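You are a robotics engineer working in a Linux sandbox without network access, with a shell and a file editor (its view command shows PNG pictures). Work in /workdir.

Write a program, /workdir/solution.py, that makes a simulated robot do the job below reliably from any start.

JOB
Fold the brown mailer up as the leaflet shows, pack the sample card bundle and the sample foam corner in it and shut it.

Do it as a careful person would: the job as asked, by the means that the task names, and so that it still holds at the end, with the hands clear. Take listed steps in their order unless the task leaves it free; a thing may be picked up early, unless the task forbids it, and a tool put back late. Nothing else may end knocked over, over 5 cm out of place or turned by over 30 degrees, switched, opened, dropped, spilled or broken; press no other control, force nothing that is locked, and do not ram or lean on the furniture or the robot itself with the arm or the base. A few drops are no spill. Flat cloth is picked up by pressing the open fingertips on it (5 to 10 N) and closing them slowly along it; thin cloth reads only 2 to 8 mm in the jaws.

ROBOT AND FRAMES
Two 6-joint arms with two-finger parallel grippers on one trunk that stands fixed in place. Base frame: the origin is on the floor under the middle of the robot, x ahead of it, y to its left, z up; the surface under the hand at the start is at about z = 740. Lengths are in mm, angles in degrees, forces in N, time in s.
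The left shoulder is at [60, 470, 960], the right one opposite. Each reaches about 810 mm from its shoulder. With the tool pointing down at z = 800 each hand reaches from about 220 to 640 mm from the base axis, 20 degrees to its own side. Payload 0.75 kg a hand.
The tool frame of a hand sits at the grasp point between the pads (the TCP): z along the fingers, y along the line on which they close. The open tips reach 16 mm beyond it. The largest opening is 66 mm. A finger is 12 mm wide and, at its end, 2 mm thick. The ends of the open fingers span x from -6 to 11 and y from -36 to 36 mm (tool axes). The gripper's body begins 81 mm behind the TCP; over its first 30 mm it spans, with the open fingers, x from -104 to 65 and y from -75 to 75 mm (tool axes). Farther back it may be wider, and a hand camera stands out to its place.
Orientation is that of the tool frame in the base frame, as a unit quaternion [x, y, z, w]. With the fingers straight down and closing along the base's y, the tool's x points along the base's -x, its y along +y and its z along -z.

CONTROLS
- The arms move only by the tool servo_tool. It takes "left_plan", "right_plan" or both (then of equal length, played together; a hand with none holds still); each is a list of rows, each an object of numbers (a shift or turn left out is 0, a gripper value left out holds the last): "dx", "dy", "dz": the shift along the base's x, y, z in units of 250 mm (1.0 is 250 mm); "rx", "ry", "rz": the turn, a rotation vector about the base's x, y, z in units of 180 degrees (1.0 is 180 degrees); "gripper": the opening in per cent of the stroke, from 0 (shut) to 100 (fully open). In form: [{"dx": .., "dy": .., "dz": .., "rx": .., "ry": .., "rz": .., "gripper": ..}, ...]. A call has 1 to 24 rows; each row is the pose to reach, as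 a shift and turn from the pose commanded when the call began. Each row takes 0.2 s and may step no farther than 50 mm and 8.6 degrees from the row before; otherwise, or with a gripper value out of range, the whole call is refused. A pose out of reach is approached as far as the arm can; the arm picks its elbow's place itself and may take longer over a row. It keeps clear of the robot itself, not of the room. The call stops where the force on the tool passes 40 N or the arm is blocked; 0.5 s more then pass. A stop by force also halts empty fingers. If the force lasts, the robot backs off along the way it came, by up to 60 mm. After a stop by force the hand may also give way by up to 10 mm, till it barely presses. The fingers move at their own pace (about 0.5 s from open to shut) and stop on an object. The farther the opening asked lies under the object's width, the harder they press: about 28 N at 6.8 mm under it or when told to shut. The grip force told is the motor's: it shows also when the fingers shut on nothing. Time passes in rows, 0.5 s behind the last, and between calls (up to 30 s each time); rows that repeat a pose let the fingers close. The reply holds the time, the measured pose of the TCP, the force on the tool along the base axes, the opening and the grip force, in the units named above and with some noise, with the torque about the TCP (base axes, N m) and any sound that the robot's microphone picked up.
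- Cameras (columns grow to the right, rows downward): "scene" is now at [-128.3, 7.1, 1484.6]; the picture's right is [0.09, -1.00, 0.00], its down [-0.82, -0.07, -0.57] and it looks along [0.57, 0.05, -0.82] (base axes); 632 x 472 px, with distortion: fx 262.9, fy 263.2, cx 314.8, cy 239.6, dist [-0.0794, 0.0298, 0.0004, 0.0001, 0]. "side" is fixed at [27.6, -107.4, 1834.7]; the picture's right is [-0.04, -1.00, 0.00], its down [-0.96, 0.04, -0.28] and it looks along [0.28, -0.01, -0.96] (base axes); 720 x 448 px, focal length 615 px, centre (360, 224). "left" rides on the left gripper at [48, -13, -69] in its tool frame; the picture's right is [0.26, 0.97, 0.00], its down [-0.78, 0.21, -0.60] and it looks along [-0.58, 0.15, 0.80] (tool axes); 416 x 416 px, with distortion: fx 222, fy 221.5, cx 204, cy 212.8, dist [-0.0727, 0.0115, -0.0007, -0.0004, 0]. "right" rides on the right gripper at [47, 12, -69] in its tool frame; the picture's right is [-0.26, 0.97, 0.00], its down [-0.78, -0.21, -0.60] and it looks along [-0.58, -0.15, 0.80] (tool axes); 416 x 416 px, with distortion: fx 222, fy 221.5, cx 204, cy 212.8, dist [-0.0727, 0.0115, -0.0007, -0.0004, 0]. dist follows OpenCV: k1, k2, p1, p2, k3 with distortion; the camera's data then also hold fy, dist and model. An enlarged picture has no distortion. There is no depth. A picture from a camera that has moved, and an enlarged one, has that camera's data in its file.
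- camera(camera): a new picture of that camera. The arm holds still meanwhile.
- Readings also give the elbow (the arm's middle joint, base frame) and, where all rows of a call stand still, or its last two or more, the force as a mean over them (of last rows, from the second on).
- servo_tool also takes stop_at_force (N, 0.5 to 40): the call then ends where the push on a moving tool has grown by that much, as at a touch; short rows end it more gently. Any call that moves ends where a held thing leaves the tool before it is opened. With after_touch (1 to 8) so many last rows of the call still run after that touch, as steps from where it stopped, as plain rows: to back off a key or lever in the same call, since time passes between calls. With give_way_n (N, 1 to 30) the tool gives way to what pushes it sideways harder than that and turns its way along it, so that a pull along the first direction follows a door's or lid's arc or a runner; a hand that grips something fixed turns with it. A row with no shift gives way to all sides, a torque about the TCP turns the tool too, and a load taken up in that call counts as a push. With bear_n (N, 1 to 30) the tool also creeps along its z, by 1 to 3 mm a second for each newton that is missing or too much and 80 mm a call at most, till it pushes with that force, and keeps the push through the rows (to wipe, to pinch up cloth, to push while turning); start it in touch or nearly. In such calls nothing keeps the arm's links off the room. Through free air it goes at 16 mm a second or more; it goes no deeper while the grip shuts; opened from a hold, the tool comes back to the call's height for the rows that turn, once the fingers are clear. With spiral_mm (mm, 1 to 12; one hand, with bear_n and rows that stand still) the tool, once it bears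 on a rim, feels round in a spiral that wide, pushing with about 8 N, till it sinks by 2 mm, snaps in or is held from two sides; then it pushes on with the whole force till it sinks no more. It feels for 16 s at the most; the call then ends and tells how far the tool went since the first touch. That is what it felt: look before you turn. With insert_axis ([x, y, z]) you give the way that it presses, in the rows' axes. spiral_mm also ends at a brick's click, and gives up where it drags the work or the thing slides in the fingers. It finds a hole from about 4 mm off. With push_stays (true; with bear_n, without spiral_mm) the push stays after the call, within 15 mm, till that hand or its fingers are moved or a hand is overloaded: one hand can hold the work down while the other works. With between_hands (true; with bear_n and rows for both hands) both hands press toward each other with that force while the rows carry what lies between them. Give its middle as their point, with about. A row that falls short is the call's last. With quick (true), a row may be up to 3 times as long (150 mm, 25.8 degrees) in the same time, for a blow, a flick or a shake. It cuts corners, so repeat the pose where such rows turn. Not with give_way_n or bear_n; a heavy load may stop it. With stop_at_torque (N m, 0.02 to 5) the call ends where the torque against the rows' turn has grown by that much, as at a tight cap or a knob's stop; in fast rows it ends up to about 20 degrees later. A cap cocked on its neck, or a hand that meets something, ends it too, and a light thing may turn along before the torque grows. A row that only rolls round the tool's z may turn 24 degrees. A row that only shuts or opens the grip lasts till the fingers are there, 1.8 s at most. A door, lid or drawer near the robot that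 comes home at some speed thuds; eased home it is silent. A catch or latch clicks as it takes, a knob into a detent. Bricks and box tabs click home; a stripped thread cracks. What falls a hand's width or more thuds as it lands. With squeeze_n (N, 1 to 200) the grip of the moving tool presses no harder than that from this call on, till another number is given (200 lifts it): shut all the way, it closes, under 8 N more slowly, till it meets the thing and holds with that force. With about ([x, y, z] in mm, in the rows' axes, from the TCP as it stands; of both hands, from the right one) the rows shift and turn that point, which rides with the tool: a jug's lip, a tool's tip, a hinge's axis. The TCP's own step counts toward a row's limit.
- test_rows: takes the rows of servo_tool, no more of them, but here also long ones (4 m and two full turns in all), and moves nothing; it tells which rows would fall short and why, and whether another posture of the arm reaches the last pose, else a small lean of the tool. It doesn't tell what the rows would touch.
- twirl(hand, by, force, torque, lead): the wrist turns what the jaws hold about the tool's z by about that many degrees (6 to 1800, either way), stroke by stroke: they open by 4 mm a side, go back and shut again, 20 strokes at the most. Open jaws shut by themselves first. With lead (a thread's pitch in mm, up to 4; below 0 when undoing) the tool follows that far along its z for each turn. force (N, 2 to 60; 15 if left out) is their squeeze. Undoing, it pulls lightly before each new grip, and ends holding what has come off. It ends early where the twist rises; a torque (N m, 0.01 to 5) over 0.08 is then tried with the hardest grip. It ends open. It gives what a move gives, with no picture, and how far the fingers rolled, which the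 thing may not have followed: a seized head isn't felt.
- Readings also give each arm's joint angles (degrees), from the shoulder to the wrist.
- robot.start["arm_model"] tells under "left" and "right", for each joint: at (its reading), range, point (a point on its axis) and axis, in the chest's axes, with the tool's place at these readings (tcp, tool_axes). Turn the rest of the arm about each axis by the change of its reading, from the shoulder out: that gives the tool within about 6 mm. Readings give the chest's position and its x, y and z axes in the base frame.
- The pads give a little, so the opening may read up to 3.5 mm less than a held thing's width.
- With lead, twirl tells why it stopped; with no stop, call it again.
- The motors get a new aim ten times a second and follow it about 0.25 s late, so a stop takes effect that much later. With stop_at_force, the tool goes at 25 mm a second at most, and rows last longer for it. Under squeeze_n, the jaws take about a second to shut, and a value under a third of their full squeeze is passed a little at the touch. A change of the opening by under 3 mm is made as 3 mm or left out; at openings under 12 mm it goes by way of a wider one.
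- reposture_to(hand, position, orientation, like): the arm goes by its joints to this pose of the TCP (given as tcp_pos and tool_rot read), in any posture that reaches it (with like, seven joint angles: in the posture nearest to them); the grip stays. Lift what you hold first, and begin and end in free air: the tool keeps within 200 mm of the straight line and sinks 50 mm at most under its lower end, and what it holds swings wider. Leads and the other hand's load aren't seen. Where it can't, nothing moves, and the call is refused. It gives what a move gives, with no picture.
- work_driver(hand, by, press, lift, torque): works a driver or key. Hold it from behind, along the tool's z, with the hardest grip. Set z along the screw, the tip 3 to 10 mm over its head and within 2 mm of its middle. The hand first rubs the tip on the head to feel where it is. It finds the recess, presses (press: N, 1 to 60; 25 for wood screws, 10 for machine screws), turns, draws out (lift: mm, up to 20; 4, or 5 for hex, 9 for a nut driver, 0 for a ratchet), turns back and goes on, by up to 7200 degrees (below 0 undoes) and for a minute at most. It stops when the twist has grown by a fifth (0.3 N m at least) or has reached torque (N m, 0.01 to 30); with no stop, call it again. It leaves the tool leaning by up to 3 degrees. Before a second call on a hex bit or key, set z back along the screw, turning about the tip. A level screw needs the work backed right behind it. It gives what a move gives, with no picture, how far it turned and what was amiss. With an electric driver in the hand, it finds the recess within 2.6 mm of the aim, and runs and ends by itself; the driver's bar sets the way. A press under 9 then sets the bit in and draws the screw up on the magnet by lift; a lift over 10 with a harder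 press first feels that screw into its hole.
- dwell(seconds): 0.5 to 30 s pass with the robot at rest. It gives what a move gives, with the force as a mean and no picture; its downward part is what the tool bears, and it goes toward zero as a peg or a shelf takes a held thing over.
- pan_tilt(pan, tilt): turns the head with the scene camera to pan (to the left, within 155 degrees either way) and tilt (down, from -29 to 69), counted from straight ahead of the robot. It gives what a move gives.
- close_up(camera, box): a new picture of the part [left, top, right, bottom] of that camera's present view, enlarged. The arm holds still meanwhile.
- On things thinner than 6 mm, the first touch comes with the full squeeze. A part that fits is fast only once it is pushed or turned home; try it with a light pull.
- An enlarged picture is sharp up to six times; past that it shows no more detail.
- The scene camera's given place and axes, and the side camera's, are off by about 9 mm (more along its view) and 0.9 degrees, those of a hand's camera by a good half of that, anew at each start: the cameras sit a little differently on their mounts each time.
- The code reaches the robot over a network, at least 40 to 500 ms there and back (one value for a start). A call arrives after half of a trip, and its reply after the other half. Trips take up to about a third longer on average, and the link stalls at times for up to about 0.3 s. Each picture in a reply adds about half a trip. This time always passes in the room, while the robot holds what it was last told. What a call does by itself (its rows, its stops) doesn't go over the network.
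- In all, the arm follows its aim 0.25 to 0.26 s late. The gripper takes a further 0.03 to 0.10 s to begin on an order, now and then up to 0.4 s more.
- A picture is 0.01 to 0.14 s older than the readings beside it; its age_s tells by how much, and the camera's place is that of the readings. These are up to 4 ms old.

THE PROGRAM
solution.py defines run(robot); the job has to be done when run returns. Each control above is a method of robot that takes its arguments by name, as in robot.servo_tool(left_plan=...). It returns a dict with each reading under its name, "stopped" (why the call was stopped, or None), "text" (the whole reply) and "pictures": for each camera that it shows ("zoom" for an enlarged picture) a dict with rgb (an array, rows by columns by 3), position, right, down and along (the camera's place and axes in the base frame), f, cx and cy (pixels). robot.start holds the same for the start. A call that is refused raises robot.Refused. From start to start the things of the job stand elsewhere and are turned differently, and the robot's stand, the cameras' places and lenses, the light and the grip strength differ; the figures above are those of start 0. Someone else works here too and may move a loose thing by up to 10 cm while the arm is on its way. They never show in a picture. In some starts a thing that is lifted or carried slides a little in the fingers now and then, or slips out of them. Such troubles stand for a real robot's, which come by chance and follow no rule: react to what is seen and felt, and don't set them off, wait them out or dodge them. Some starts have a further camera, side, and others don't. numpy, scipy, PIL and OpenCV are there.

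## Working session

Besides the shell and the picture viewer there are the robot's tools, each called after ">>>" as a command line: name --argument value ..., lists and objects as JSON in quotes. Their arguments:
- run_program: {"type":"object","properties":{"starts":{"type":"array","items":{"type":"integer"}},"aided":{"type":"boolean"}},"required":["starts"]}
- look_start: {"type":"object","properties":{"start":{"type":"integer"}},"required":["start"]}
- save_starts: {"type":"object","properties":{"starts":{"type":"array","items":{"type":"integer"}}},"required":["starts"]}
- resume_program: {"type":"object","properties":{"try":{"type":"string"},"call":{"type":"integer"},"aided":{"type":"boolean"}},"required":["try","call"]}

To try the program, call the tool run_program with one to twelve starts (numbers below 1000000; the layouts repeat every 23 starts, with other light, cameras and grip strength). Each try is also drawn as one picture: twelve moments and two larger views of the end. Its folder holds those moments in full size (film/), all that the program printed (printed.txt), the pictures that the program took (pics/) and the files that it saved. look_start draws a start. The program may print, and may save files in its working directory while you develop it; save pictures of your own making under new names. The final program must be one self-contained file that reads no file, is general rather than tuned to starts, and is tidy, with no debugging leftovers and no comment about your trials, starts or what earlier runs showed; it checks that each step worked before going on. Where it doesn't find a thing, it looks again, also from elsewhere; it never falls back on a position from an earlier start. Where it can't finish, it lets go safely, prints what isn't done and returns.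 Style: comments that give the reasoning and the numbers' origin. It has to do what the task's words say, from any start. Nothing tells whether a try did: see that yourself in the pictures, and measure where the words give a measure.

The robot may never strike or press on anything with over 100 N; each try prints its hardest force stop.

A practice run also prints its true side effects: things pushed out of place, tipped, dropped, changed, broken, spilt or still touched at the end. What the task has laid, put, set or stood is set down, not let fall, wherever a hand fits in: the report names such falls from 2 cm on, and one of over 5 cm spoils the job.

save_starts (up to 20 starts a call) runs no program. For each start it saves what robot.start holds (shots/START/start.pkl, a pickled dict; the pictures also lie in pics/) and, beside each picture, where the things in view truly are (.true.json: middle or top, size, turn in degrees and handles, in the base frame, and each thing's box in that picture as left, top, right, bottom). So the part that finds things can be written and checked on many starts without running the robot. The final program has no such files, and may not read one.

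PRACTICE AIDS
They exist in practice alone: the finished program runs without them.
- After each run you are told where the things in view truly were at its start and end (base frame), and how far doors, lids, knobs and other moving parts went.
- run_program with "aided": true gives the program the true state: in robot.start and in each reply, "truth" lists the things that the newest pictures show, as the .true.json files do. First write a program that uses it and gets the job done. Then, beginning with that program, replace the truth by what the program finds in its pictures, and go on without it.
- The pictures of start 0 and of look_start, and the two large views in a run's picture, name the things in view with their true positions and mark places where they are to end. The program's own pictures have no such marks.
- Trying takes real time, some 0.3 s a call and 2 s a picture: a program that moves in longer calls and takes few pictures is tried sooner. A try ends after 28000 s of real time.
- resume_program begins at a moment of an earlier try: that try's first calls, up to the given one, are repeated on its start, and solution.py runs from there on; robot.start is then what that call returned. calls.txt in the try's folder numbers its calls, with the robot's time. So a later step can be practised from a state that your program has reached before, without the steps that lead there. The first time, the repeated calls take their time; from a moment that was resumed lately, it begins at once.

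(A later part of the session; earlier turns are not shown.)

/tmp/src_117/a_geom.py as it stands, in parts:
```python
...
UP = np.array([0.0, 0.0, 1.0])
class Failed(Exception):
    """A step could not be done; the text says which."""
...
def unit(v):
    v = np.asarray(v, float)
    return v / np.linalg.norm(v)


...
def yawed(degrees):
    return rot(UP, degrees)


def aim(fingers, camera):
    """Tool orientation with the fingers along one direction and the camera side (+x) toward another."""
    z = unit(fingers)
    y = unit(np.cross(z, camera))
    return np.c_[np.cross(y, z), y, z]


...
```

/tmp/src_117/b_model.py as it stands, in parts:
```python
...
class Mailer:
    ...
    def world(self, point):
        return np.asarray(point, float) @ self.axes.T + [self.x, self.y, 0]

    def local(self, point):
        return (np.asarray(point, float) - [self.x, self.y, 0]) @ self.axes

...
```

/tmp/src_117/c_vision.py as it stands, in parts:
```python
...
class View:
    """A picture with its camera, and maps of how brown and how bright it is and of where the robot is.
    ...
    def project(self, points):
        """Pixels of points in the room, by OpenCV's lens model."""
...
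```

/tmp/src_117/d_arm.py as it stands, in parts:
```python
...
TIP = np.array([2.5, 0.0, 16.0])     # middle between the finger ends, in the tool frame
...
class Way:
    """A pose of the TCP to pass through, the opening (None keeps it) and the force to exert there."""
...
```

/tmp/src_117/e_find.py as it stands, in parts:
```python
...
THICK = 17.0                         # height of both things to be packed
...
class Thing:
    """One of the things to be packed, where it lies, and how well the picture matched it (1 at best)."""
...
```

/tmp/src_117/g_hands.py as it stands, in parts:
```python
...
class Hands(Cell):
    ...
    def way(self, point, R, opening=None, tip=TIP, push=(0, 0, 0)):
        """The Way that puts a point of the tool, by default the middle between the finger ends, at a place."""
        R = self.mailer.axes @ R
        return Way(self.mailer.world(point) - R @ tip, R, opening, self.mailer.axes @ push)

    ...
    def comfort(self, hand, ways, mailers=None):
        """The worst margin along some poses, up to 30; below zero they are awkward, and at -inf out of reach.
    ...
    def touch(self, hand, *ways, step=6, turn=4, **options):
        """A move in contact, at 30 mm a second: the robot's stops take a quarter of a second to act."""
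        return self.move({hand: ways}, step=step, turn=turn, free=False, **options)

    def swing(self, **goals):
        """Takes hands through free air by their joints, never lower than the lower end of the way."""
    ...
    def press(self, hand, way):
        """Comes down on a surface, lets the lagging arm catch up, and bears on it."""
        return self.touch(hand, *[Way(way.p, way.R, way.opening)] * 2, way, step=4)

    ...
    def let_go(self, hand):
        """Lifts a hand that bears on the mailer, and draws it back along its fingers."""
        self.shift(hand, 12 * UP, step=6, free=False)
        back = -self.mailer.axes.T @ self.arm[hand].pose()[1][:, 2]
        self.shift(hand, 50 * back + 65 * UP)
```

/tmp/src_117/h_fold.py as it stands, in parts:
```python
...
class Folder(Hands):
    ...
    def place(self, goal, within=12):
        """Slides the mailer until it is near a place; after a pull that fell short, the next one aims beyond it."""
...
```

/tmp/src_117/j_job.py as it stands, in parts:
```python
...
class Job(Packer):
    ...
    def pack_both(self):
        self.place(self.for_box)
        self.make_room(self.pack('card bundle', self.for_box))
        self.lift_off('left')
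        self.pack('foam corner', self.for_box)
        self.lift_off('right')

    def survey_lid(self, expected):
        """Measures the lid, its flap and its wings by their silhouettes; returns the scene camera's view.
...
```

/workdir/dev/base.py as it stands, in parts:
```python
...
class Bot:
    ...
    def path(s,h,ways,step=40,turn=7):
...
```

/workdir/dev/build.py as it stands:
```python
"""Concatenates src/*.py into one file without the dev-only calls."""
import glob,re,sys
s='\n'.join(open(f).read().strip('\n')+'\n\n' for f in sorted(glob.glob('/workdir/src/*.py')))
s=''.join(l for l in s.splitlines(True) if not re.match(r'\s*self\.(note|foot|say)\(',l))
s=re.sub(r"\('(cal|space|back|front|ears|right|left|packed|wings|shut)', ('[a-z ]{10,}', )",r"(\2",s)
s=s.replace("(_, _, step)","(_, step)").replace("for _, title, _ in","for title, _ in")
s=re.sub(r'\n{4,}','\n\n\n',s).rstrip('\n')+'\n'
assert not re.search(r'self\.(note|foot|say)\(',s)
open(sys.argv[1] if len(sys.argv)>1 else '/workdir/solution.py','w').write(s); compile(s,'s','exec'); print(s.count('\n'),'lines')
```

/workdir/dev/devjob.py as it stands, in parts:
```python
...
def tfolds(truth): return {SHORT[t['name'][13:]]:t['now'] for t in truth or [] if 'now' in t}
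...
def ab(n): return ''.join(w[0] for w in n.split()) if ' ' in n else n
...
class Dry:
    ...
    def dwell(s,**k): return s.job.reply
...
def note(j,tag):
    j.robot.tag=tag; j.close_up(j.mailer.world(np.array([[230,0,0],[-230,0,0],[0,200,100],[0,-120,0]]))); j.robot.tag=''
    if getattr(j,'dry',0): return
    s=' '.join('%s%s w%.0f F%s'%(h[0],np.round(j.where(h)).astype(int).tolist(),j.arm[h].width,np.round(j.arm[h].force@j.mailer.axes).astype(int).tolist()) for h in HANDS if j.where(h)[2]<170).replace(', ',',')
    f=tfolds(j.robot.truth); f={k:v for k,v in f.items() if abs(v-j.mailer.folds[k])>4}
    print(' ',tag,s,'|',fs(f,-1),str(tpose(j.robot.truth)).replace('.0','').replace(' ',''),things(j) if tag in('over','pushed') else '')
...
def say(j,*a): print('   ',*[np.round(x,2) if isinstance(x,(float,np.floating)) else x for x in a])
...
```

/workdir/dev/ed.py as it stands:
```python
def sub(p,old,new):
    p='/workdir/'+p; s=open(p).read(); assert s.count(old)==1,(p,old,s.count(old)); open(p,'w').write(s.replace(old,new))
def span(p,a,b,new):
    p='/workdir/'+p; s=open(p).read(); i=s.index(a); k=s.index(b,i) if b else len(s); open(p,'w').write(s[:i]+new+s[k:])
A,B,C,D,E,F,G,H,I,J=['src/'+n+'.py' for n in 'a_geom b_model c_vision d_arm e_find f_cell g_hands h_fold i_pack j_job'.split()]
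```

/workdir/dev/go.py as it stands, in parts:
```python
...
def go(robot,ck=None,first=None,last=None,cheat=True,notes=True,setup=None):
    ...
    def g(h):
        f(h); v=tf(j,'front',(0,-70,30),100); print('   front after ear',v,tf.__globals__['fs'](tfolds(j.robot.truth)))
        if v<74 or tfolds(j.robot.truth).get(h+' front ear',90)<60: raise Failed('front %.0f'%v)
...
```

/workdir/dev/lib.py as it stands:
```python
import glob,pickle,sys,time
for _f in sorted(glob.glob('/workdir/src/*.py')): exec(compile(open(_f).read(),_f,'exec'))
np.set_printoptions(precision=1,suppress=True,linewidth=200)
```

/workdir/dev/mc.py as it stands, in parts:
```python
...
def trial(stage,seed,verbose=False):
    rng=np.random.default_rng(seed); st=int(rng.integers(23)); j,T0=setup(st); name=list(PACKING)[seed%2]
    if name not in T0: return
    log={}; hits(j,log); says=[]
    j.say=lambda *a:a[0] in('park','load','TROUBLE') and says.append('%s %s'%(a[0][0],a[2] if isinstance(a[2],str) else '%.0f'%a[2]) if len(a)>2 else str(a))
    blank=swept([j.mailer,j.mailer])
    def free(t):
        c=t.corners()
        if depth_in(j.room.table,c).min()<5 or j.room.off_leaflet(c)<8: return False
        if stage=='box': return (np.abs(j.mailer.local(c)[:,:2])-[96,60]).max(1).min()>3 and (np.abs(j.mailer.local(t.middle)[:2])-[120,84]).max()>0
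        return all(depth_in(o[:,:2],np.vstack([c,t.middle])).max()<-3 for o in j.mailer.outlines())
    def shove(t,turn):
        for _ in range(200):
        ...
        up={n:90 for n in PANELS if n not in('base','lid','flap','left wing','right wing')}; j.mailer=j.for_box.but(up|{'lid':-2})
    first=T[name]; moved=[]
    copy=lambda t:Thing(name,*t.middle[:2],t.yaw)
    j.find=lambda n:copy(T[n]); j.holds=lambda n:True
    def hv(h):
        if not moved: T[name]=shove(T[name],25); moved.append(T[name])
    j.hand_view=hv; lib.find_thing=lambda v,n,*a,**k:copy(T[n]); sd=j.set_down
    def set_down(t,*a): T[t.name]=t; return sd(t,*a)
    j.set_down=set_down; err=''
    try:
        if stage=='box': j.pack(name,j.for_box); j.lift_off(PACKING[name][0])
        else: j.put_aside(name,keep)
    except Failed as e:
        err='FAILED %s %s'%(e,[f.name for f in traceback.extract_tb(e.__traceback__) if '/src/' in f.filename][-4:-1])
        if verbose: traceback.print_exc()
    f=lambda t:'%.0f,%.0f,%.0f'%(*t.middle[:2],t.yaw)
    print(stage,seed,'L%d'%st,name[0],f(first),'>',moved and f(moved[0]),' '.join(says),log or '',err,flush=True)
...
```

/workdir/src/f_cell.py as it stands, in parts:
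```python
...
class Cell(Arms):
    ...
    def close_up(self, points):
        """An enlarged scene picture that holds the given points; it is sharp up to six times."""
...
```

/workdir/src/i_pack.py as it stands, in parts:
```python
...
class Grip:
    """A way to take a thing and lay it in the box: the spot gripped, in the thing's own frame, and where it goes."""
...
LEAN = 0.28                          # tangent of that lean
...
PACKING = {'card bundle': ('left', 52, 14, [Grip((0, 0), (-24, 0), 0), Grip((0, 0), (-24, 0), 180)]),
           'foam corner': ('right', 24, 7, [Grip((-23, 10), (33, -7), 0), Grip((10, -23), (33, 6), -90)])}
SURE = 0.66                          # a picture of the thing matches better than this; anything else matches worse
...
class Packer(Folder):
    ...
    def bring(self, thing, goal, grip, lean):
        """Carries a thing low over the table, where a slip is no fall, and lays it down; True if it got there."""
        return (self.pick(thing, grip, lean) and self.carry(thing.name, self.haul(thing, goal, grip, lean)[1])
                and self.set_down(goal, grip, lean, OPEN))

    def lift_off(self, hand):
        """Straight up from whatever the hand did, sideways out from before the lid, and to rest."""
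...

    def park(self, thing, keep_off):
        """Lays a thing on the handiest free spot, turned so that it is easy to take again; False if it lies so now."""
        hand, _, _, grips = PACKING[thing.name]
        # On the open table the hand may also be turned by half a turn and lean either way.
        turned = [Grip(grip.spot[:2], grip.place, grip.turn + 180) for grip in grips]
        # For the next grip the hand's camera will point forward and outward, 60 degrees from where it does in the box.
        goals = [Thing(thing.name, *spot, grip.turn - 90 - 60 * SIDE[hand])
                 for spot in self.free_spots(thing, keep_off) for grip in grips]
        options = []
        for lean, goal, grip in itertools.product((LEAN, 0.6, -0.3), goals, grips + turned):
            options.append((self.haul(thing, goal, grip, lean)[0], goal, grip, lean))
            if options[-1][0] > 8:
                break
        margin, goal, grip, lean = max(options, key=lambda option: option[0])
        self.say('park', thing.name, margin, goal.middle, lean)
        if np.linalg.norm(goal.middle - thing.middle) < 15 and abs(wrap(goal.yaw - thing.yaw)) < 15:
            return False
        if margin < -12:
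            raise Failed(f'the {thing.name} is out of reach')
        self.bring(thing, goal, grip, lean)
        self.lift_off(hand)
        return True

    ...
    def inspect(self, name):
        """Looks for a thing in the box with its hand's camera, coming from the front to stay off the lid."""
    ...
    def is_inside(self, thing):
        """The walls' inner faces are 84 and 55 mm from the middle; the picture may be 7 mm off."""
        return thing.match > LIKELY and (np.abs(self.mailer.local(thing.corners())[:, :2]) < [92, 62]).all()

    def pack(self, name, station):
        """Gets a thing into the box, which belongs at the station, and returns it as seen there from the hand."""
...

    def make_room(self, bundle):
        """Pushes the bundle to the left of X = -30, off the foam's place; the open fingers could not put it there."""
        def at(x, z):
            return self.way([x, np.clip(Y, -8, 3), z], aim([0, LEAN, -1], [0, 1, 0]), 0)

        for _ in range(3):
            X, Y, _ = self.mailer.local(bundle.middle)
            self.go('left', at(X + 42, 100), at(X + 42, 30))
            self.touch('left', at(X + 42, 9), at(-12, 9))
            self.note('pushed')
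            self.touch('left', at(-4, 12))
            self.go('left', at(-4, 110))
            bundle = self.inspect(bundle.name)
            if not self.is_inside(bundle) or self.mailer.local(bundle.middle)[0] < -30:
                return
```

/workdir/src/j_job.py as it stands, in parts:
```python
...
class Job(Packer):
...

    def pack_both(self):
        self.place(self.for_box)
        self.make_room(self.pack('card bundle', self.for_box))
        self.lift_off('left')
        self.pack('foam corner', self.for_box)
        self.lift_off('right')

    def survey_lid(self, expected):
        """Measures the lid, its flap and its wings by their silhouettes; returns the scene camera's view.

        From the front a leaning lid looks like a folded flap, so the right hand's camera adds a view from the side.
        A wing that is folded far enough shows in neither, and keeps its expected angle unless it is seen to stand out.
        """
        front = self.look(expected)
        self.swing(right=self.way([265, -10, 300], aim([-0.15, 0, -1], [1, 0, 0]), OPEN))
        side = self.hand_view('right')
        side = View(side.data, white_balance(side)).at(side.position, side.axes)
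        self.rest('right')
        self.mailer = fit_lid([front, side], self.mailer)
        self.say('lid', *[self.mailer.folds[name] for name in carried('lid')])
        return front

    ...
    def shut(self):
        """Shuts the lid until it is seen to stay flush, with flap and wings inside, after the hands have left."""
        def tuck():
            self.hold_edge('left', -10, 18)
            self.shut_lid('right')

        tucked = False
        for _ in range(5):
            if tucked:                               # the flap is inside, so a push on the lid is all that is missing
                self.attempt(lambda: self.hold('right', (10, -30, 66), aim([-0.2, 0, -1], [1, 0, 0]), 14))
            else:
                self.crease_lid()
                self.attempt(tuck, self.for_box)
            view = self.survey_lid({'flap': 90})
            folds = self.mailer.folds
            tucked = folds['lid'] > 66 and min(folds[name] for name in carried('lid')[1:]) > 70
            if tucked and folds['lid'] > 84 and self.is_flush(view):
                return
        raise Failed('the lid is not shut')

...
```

```bash
cd /workdir; cat > solution.py <<'E'
import sys; sys.path.insert(0,'/workdir/dev')
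from devjob import *
def run(robot):
    v=View(robot.camera(camera='scene')['pictures']['scene']); x,y=v.project(np.array([320,11,50.])); box=[int(x-26),int(y-20),int(x+26),int(y+20)]
    def see(tag):
        r=robot.close_up(camera='scene',box=box); f=tfolds(r.get('truth')); z=[t['centre'][2] for t in r.get('truth') or [] if 'wing' in t['name']]
        print('%-14s t%.0f'%(tag,r.get('time',0)),' '.join('%s=%.1f'%(ab(k),f[k]) for k in ('lid','flap','left wing','right wing','back','front') if k in f),z,r.get('right_force'),r.get('right_tcp_pos'))
    def z(d,n,**k):
        r=robot.servo_tool(right_plan=[{'dz':d*(i+1)/n/250} for i in range(n)],**k)
        if r['stopped'] or r.get('heard'): print('  ',r['stopped'],r.get('heard'))
        return r
    see('pressed')
    z(40,6); see('lifted'); robot.dwell(seconds=10); see('+10')
    for k in range(2):
        z(-40,10); z(0,2); see('pressed'); z(40,6); see('lifted')
    z(-40,10); robot.dwell(seconds=25); see('held 25'); z(40,6); see('lifted'); robot.dwell(seconds=10); see('+10')
    z(-40,10); z(0,2); z(12,24); z(12,24); z(16,8); see('slow lifted')
    z(-40,10); z(0,2); z(40,1); see('fast lifted')
    z(-50,12); z(0,2); see('hard'); z(50,8); see('lifted'); robot.dwell(seconds=10); see('+10')
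    z(-40,10); z(0,2); z(40,6); see('lifted')
    z(-58,14); z(0,2); see('harder'); z(58,9); see('lifted'); robot.dwell(seconds=20); see('+20')
E
echo ok
```

```text
ok
```

>>> resume_program --try "117_start320" --call 740 --aided true

```text
start 320: the program ran to its end; ended at 1849 s after 51 calls; force stops 1, the hardest at 48 N; side effects: none; picture: runs/118_start320/film.png
truly, at the start (base frame, mm): brown mailer middle [279.0, -58.0, 741.0], turned -113.0 degrees; sample card bundle middle [534.0, 138.0, 748.0], turned -76.0 degrees; brown mailer inside top [282.0, -60.0, 743.0], turned -113.0 degrees; sample foam corner middle [305.0, -322.0, 748.0], turned -94.0 degrees; brown mailer left outer wall middle [328.0, 57.0, 741.0], turned to -0.0 degrees (shut 90.0, open 0.0); brown mailer left wall top middle [341.0, 89.0, 741.0], turned to 0.0 degrees (shut 90.0, open 0.0); brown mailer left back ear middle [403.0, 14.0, 741.0], turned to 0.0 degrees (shut 90.0, open 0.0); brown mailer left inner wall middle [355.0, 120.0, 741.0], turned to 0.0 degrees (shut 90.0, open 0.0); brown mailer right lid wing middle [398.0, -224.0, 741.0], turned to 0.0 degrees (shut 90.0, open 0.0); brown mailer right back ear middle [313.0, -198.0, 741.0], turned to 0.0 degrees (shut 90.0, open 0.0); brown mailer left front ear middle [244.0, 81.0, 741.0], turned to -0.0 degrees (shut 90.0, open 0.0); brown mailer back wall middle [360.0, -93.0, 741.0], turned to -0.0 degrees (shut 90.0, open 0.0); brown mailer left lid wing middle [481.0, -30.0, 741.0], turned to 0.0 degrees (shut 90.0, open 0.0); brown mailer lid middle [439.0, -127.0, 741.0], turned to -0.0 degrees (shut 90.0, open 0.0); brown mailer front wall middle [198.0, -24.0, 741.0], turned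 to 0.0 degrees (shut 90.0, open 0.0); brown mailer right outer wall middle [230.0, -173.0, 741.0], turned to -0.0 degrees (shut 90.0, open 0.0)
truly, at the end (base frame, mm): brown mailer middle [342.0, -3.0, 741.0], turned -89.0 degrees; sample card bundle middle [347.0, 44.0, 751.0], turned -89.0 degrees; brown mailer inside top [346.0, -3.0, 743.0], turned -89.0 degrees; sample foam corner middle [339.0, -19.0, 751.0], turned -90.0 degrees; brown mailer lid middle [343.0, -3.0, 802.0], turned to 91.4 degrees (shut 90.0, open 0.0); brown mailer tuck flap middle [288.0, -4.0, 772.0], turned to 88.2 degrees (shut 90.0, open 0.0); brown mailer front wall middle [285.0, -4.0, 773.0], turned to 89.3 degrees (shut 90.0, open 0.0); brown mailer right wall top middle [344.0, -93.0, 804.0], turned to 94.0 degrees (shut 90.0, open 0.0); brown mailer left wall top middle [341.0, 87.0, 804.0], turned to 94.0 degrees (shut 90.0, open 0.0); brown mailer right lid wing middle [345.0, -82.0, 779.0], turned to 95.8 degrees (shut 90.0, open 0.0); brown mailer left lid wing middle [342.0, 76.0, 779.0], turned to 98.7 degrees (shut 90.0, open 0.0); brown mailer back wall middle [398.0, -2.0, 773.0], turned to 91.0 degrees (shut 90.0, open 0.0); brown mailer right inner wall middle [344.0, -89.0, 773.0], turned to 85.4 degrees (shut 90.0, open 0.0); brown mailer left inner wall middle [341.0, 84.0, 773.0], turned to 85.4 degrees (shut 90.0, open 0.0); brown mailer left front ear middle [309.0, 87.0, 772.0], turned to 89.5 degrees (shut 90.0, open 0.0); brown mailer right outer wall middle [344.0, -96.0, 773.0], turned to 89.6 degrees (shut 90.0, open 0.0)
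truly, parts that move: brown mailer left outer wall turns from 90 (shut) to 0 (open) degrees: -0 at the start, -0 to 90.5 on the way, 89.6 at the end; brown mailer left wall top turns from 90 (shut) to 0 (open) degrees: 0 at the start, -0.4 to 95 on the way, 94 at the end; brown mailer left back ear turns from 90 (shut) to 0 (open) degrees: 0 at the start, -3.1 to 156.2 on the way, 89.5 at the end; brown mailer left inner wall turns from 90 (shut) to 0 (open) degrees: 0 at the start, 0 to 135.3 on the way, 85.4 at the end; brown mailer right lid wing turns from 90 (shut) to 0 (open) degrees: 0 at the start, -1.6 to 172 on the way, 95.8 at the end; brown mailer right back ear turns from 90 (shut) to 0 (open) degrees: 0 at the start, -3.2 to 157.1 on the way, 89.5 at the end; brown mailer left front ear turns from 90 (shut) to 0 (open) degrees: -0 at the start, -66.6 to 167.4 on the way, 89.5 at the end; brown mailer back wall turns from 90 (shut) to 0 (open) degrees: -0 at the start, -0.1 to 120.8 on the way, 91 at the end
pressed        t0 lid=88.6 flap=91.1 lw=103.2 rw=98.1 back=91.2 front=89.1 [782.0, 782.0] None None
lifted         t0 lid=86.5 flap=92.9 lw=103.2 rw=98.4 back=90.4 front=89.3 [785.0, 785.0] None None
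+10            t0 lid=85.4 flap=93.7 lw=103.2 rw=98.8 back=90.4 front=89.3 [786.0, 786.0] None None
pressed        t0 lid=90.1 flap=89.5 lw=103.2 rw=103.0 back=90.6 front=89.4 [781.0, 781.0] None None
lifted         t0 lid=87.9 flap=91.5 lw=103.2 rw=104.1 back=90.2 front=89.4 [784.0, 784.0] None None
pressed        t0 lid=91.5 flap=88.1 lw=102.2 rw=124.5 back=91.0 front=89.4 [783.0, 779.0] None None
lifted         t0 lid=91.1 flap=88.5 lw=100.6 rw=126.3 back=91.0 front=89.4 [784.0, 780.0] None None
held 25        t0 lid=91.5 flap=88.1 lw=100.1 rw=95.9 back=91.0 front=89.4 [779.0, 779.0] None None
lifted         t0 lid=91.4 flap=88.2 lw=99.9 rw=95.9 back=91.0 front=89.4 [779.0, 779.0] None None
+10            t0 lid=91.4 flap=88.2 lw=99.9 rw=95.9 back=91.0 front=89.4 [779.0, 779.0] None None
slow lifted    t0 lid=91.4 flap=88.2 lw=99.5 rw=95.9 back=91.0 front=89.4 [779.0, 779.0] None None
fast lifted    t0 lid=91.5 flap=88.1 lw=99.3 rw=95.9 back=90.9 front=89.4 [779.0, 779.0] None None
hard           t0 lid=91.5 flap=88.1 lw=99.3 rw=95.8 back=91.0 front=89.4 [779.0, 779.0] None None
lifted         t0 lid=91.4 flap=88.2 lw=99.0 rw=95.8 back=91.0 front=89.4 [779.0, 779.0] None None
+10            t0 lid=91.4 flap=88.2 lw=99.0 rw=95.8 back=91.0 front=89.4 [779.0, 779.0] None None
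lifted         t0 lid=91.4 flap=88.2 lw=98.7 rw=95.8 back=91.0 front=89.4 [779.0, 779.0] None None
   stopped in row 14 (right hand): the force on the tool passed its limit at 48 N (the readings are from after the stop); the commanded pose is now the measured one None
harder         t0 lid=91.4 flap=88.2 lw=98.7 rw=95.8 back=91.0 front=89.3 [779.0, 779.0] None None
lifted         t0 lid=91.4 flap=88.2 lw=98.7 rw=95.8 back=91.0 front=89.3 [779.0, 779.0] None None
+20            t0 lid=91.4 flap=88.2 lw=98.7 rw=95.8 back=91.0 front=89.3 [779.0, 779.0] None None
```

```bash
cd /workdir/dev; cat > /tmp/e1.py <<'E'
from ed import *
span(I,'''    def make_room(self, bundle):''',None,'''    def push_left(self, thing, end, limit):
        """Pushes a thing in the box with the shut fingertips up to X = end, until its middle is seen left of limit."""
        def at(x, z):
            return self.way([x, np.clip(Y, -8, 3), z], aim([0, LEAN, -1], [0, 1, 0]), 0)

        hand = PACKING[thing.name][0]
        for _ in range(3):
            # The fingers come down beside the bundle, or between the foam's legs.
            spot = thing.world([8, 8, 0]) if hand == 'right' else thing.middle + self.mailer.axes @ [42, 0, 0]
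            X, Y, _ = self.mailer.local(spot)
            self.go(hand, at(X, 100), at(X, 30))
            self.touch(hand, at(X, 9), at(end, 9))
            self.note('pushed')
            self.touch(hand, at(end + 8, 12))
            self.go(hand, at(end + 8, 110))
            thing = self.inspect(thing.name)
            if not self.is_inside(thing) or self.mailer.local(thing.middle)[0] < limit:
                return
''')
sub(I,'''[Grip((-23, 10), (33, -7), 0), Grip((10, -23), (33, 6), -90)]''','''[Grip((-23, 10), (36, -7), 0), Grip((10, -23), (36, 6), -90)]''')
span(J,'''    def pack_both(self):''','''    def survey_lid(''','''    def pack_both(self):
        """The two things are 123 mm wide together and must end between the wings' lower edges, at X = -68 and 74.

        The open fingers cannot put the bundle that far left, nor the foam right against it, so each is pushed there.
        """
        self.place(self.for_box)
        for name, end, limit in (('card bundle', -9.5, -30), ('foam corner', 16, 32)):
            self.push_left(self.pack(name, self.for_box), end, limit)
            self.lift_off(PACKING[name][0])

''')
sub(J,'''aim([-0.2, 0, -1], [1, 0, 0]), 14))''','''aim([-0.2, 0, -1], [1, 0, 0]), 22))''')
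sub(I,'''    def park(self, thing, keep_off):''','''    def slide(self, thing, goal):
        """Draws a thing 80 mm toward a place with the fingertips on its top; that needs no particular turn of the hand."""
        hand, _, _, grips = PACKING[thing.name]
        start = thing.world(grips[0].spot) + THICK * UP
        end = start + 80 * unit(goal.middle - thing.middle)
        # The hand leans by 31 degrees, to any side; the last number of each stop is the push in N.
        stops = (start + 70 * UP, 0), (start + 10 * UP, 0), (start, 6), (end, 6), (end + 70 * UP, 0)
        turns = [aim(yawed(side) @ [0.6, 0, -1], yawed(camera) @ [1, 0, 0])
                 for side in range(0, 360, 45) for camera in range(0, 360, 60)]
        ways = max(([Way(point - R @ TIP, R, 0, -force * UP) for point, force in stops] for R in turns),
                   key=lambda ways: self.comfort(hand, ways))
        self.say('slide', thing.name, self.comfort(hand, ways))
        if self.comfort(hand, ways) < -8:
            raise Failed(f'the {thing.name} is out of reach')
        self.swing(**{hand: ways[0]})
        self.go(hand, ways[1])
        self.press(hand, ways[2])
        self.touch(hand, ways[3], step=9)
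        self.let_go(hand)

    def park(self, thing, keep_off):''')
sub(I,'''        if margin < -12:
            raise Failed(f'the {thing.name} is out of reach')
        self.bring(thing, goal, grip, lean)
''','''        if margin > -5:
            self.bring(thing, goal, grip, lean)
        else:
            self.slide(thing, goal)
''')
sub('dev/mc.py',"a[0] in('park','load','TROUBLE')","a[0] in('park','load','TROUBLE','slide')")
sub('dev/mc.py',"    j.set_down=set_down; err=''","""    j.set_down=set_down; err=''; sl=j.slide
    def slide(t,g): sl(t,g); T[name]=Thing(name,*(T[name].middle+70*unit(g.middle-t.middle))[:2],T[name].yaw)
    j.slide=slide""")
sub('dev/go.py',"a[0] in('park','load','TROUBLE')","a[0] in('park','load','TROUBLE','slide')")
E
PYTHONPATH=.:$PYTHONPATH python3 /tmp/e1.py
export OMP_NUM_THREADS=1; (timeout 570 python3 mc.py box - 9 227 303 401 721 2007 2017 2101 2131 2147 $(seq 3001 2 3150) > /tmp/mc_a.txt 2>&1 &  timeout 570 python3 mc.py flat - 2048 2066 2249 2256 2266 2368 2370 2392 2436 $(seq 3000 3300) > /tmp/mc_b.txt 2>&1; wait); wc -l /tmp/mc_[ab].txt; grep -h "FAILED\|{\| s -\?[0-9]" /tmp/mc_[ab].txt | cut -c1-250
```

```text
  125 /tmp/mc_a.txt
  310 /tmp/mc_b.txt
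  435 total
box 9 L9 f 239,-383,-77 > 299,-373,-77 l -20 p 6 l -20 p 2 l -16 p 21 {'mailer': (-1, ['carry', 'go'])} 
box 227 L9 f 239,-383,-4 > 331,-310,14 l -16 p -12 s 19 l -22 p 10 l -17 p 9 l -16 p 16 l -16 p 30 {'mailer': (-1, ['carry', 'go'])} 
box 303 L9 f 239,-383,-30 > 257,-429,-14 l -24 p -1 l -28 p -13 s 17 l -34 p 8 l -16 p 21 {'mailer': (-1, ['carry', 'go'])} 
box 401 L9 f 239,-383,-42 > 323,-351,-21 l -32 p -2 l -20 p 10 l -16 p 18 l -16 p 21 {'mailer': (-1, ['carry', 'go'])} 
box 721 L13 f 360,-388,-96 > 451,-419,-82 l 4 l -38 p -6 s 18 l -4  
    raise Failed(f'the {thing.name} is out of reach')
box 2007 L9 f 255,-308,-6 > 193,-360,-26 l -16 p 14 l -21 p -19 s -10  FAILED the foam corner is out of reach ['pack', 'load', 'park']
box 2017 L9 f 264,-439,13 > 299,-304,22 l -38 p -13 s 16 l -22 p -0 l -17 p 28 l -16 p 16 l -16 p 30 {'mailer': (-1, ['carry', 'go'])} 
box 2101 L9 f 302,-394,-16 > 265,-405,-15 l -31 p 9 l -23 p -6 s 19 l -34 p 9 l -16 p 30 {'mailer': (-1, ['carry', 'go'])} 
    raise Failed(f'the {thing.name} is out of reach')
box 2131 L9 f 187,-395,-19 > [] l -21 p -19 s -18  FAILED the foam corner is out of reach ['pack', 'load', 'park']
    raise Failed(f'the {thing.name} is out of reach')
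box 2147 L9 f 172,-345,15 > [] l -21 p -7 s -31  FAILED the foam corner is out of reach ['pack', 'load', 'park']
box 3031 L9 f 219,-441,-145 > 167,-382,-139 l -20 p -3 l -39 p -22 s 4 l -20 p -3 l 11  
box 3055 L9 f 271,-418,-63 > 279,-355,-77 l -62 p -9 s 19 l -27 p 11 l -20 p 13 l -16 p 30 {'mailer': (-1, ['carry', 'go'])} 
box 3099 L9 f 214,-400,18 > 255,-387,13 l -7 p -4 l -10 p -9 s 20 l -19 p 5 l -16 p 18 l -16 p 21 {'mailer': (-1, ['carry', 'go'])} 
box 3105 L9 f 288,-397,-39 > 310,-331,-34 l -24 p 12 l -20 p 0 l -16 p 18 l -16 p 21 {'mailer': (-1, ['carry', 'go'])} 
flat 2048 L21 c 543,41,138 > 552,126,162 p -inf s 17 p -5 p 5  
flat 2066 L21 c 541,90,154 > 440,159,156 p -inf s 25 p 17 p 18  
flat 2249 L12 f 538,-96,61 > 553,-36,44 p 10 p -inf s 22 p 24  
flat 2256 L9 c 661,158,114 > 636,182,130 p -inf s 14 p 22 p -inf s 18 p 10  
flat 2266 L9 c 621,113,-90 > 633,82,-90 p 8 p -inf s 7 p 25  
flat 2368 L9 c 658,163,113 > 586,194,114 p -inf s 17 p 26 p 10  
flat 2370 L9 c 681,148,129 > [] p -inf s -2  
flat 2392 L9 c 629,215,-12 > [] p -inf s 16  
flat 2436 L18 c 599,199,52 > 669,189,66 p 9 p -inf s 17  
flat 3042 L18 c 653,263,150 > 674,286,158 p -inf s 19 p 15  
flat 3048 L21 c 566,62,54 > 627,133,50 p -14 s 17 p 27 p 3  
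flat 3200 L15 c 307,176,-20 > 261,201,1 p 20 p -9 s 30 p 20  
flat 3254 L21 c 596,205,-175 > 648,168,-173 p 22 p -inf s 20  
flat 3274 L21 c 607,167,-43 > 550,206,-28 p -inf s 17 p 14 p 13  
flat 3288 L9 c 588,99,173 > 663,181,168 p -inf s 22 p 17  
```

```bash
cd /workdir; python3 dev/build.py; python3 dev/lint.py solution.py | head -30; awk 'length>120' solution.py; wc -l solution.py src/*; diff /tmp/solution_117.py solution.py
```

```text
2371 lines
unused arc x
unused arc y
unused arc r
unused rows last
unused reset moving
unused hull_of least
unused match_thing shade
unused match_thing corners
unused misses width
unused look before
unused swing floor
unused handles leaning
unused drag parts
unused drag push
unused approach thing
unused approach lean
unused approach above
unused free_spots keep_off
unused genexpr R
unused swept corners
unused is_flush Y
format 1914 123
        """Draws a thing 80 mm toward a place with the fingertips on its top; that needs no particular turn of the hand."""
  2371 solution.py
    77 src/a_geom.py
   115 src/b_model.py
   217 src/c_vision.py
   296 src/d_arm.py
   229 src/e_find.py
   173 src/f_cell.py
   129 src/g_hands.py
   566 src/h_fold.py
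   289 src/i_pack.py
   323 src/j_job.py
  4785 total
1023a1024
>         arm.trail = []
1785c1786
<            'foam corner': ('right', 24, 7, [Grip((-23, 10), (33, -7), 0), Grip((10, -23), (33, 6), -90)])}
---
>            'foam corner': ('right', 24, 7, [Grip((-23, 10), (36, -7), 0), Grip((10, -23), (36, 6), -90)])}
1821a1823,1827
>     def approach(self, thing, grip, lean):
>         """The hand comes down over the thing's middle, from where no finger hides it from the camera."""
>         above = Grip((0, 0), grip.place, grip.turn)
>         return [self.grip_way(thing, above, lean, lift, OPEN) for lift in (130, 60)]
> 
1828c1834
<         short = wrap(goal.yaw - thing.yaw)
---
>         short, first = wrap(goal.yaw - thing.yaw), self.approach(thing, grip, lean)
1834c1840
<             margin = self.comfort(hand, [self.grip_way(thing, grip, lean, 0)] + ways)
---
>             margin = self.comfort(hand, first + [self.grip_way(thing, grip, lean, 0)] + ways)
1846,1848c1852,1854
<         above = Grip((0, 0), grip.place, grip.turn)      # from over its middle, no finger hides the thing
<         self.swing(**{hand: self.grip_way(thing, above, lean, 130, OPEN)})
<         self.go(hand, self.grip_way(thing, above, lean, 60))
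---
>         high, low = self.approach(thing, grip, lean)
>         self.swing(**{hand: high})
>         self.go(hand, low)
1890c1896
<         if abs(self.where(hand)[0]) < 200:
---
>         if self.mailer.boxed and abs(self.where(hand)[0]) < 200 and self.where(hand)[1] < HALF_Y:
1906a1913,1931
>     def slide(self, thing, goal):
>         """Draws a thing 80 mm toward a place with the fingertips on its top; that needs no particular turn of the hand."""
>         hand, _, _, grips = PACKING[thing.name]
>         start = thing.world(grips[0].spot) + THICK * UP
>         end = start + 80 * unit(goal.middle - thing.middle)
>         # The hand leans by 31 degrees, to any side; the last number of each stop is the push in N.
>         stops = (start + 70 * UP, 0), (start + 10 * UP, 0), (start, 6), (end, 6), (end + 70 * UP, 0)
>         turns = [aim(yawed(side) @ [0.6, 0, -1], yawed(camera) @ [1, 0, 0])
>                  for side in range(0, 360, 45) for camera in range(0, 360, 60)]
>         ways = max(([Way(point - R @ TIP, R, 0, -force * UP) for point, force in stops] for R in turns),
>                    key=lambda ways: self.comfort(hand, ways))
>         if self.comfort(hand, ways) < -8:
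>             raise Failed(f'the {thing.name} is out of reach')
>         self.swing(**{hand: ways[0]})
>         self.go(hand, ways[1])
>         self.press(hand, ways[2])
>         self.touch(hand, ways[3], step=9)
>         self.let_go(hand)
> 
1909a1935,1939
>         # On the open table the hand may also be turned by half a turn and lean either way.
>         turned = [Grip(grip.spot[:2], grip.place, grip.turn + 180) for grip in grips]
>         # For the next grip the hand's camera will point forward and outward, 60 degrees from where it does in the box.
>         goals = [Thing(thing.name, *spot, grip.turn - 90 - 60 * SIDE[hand])
>                  for spot in self.free_spots(thing, keep_off) for grip in grips]
1911,1914c1941,1944
<         for lean, grip, spot in itertools.product((LEAN, 0.6, -0.3), grips, self.free_spots(thing, keep_off)):
<             # The hand's camera points forward and outward, 60 degrees from where it points in the box.
<             goal = Thing(thing.name, *spot, grip.turn - 90 - 60 * SIDE[hand])
<             options.append((min(self.haul(thing, goal, grip, lean)[0], 10) - 2 * (lean != LEAN), goal, grip, lean))
---
>         for lean, goal, grip in itertools.product((LEAN, 0.6, -0.3), goals, grips + turned):
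>             options.append((self.haul(thing, goal, grip, lean)[0], goal, grip, lean))
>             if options[-1][0] > 8:
>                 break
1918,1920c1948,1951
<         if margin < -12:
<             raise Failed(f'the {thing.name} is out of reach')
<         self.bring(thing, goal, grip, lean)
---
>         if margin > -5:
>             self.bring(thing, goal, grip, lean)
>         else:
>             self.slide(thing, goal)
2002,2003c2033,2034
<     def make_room(self, bundle):
<         """Pushes the bundle to the left of X = -30, off the foam's place; the open fingers could not put it there."""
---
>     def push_left(self, thing, end, limit):
>         """Pushes a thing in the box with the shut fingertips up to X = end, until its middle is seen left of limit."""
2006a2038
>         hand = PACKING[thing.name][0]
2008,2014c2040,2048
<             X, Y, _ = self.mailer.local(bundle.middle)
<             self.go('left', at(X + 42, 100), at(X + 42, 30))
<             self.touch('left', at(X + 42, 9), at(-12, 9))
<             self.touch('left', at(-4, 12))
<             self.go('left', at(-4, 110))
<             bundle = self.inspect(bundle.name)
<             if not self.is_inside(bundle) or self.mailer.local(bundle.middle)[0] < -30:
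---
>             # The fingers come down beside the bundle, or between the foam's legs.
>             spot = thing.world([8, 8, 0]) if hand == 'right' else thing.middle + self.mailer.axes @ [42, 0, 0]
>             X, Y, _ = self.mailer.local(spot)
>             self.go(hand, at(X, 100), at(X, 30))
>             self.touch(hand, at(X, 9), at(end, 9))
>             self.touch(hand, at(end + 8, 12))
>             self.go(hand, at(end + 8, 110))
>             thing = self.inspect(thing.name)
>             if not self.is_inside(thing) or self.mailer.local(thing.middle)[0] < limit:
2215a2250,2253
>         """The two things are 123 mm wide together and must end between the wings' lower edges, at X = -68 and 74.
> 
>         The open fingers cannot put the bundle that far left, nor the foam right against it, so each is pushed there.
>         """
2217,2220c2255,2257
<         self.make_room(self.pack('card bundle', self.for_box))
<         self.lift_off('left')
<         self.pack('foam corner', self.for_box)
<         self.lift_off('right')
---
>         for name, end, limit in (('card bundle', -9.5, -30), ('foam corner', 16, 32)):
>             self.push_left(self.pack(name, self.for_box), end, limit)
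>             self.lift_off(PACKING[name][0])
2293c2330
<                 self.attempt(lambda: self.hold('right', (10, -30, 66), aim([-0.2, 0, -1], [1, 0, 0]), 14))
---
>                 self.attempt(lambda: self.hold('right', (10, -30, 66), aim([-0.2, 0, -1], [1, 0, 0]), 22))
```

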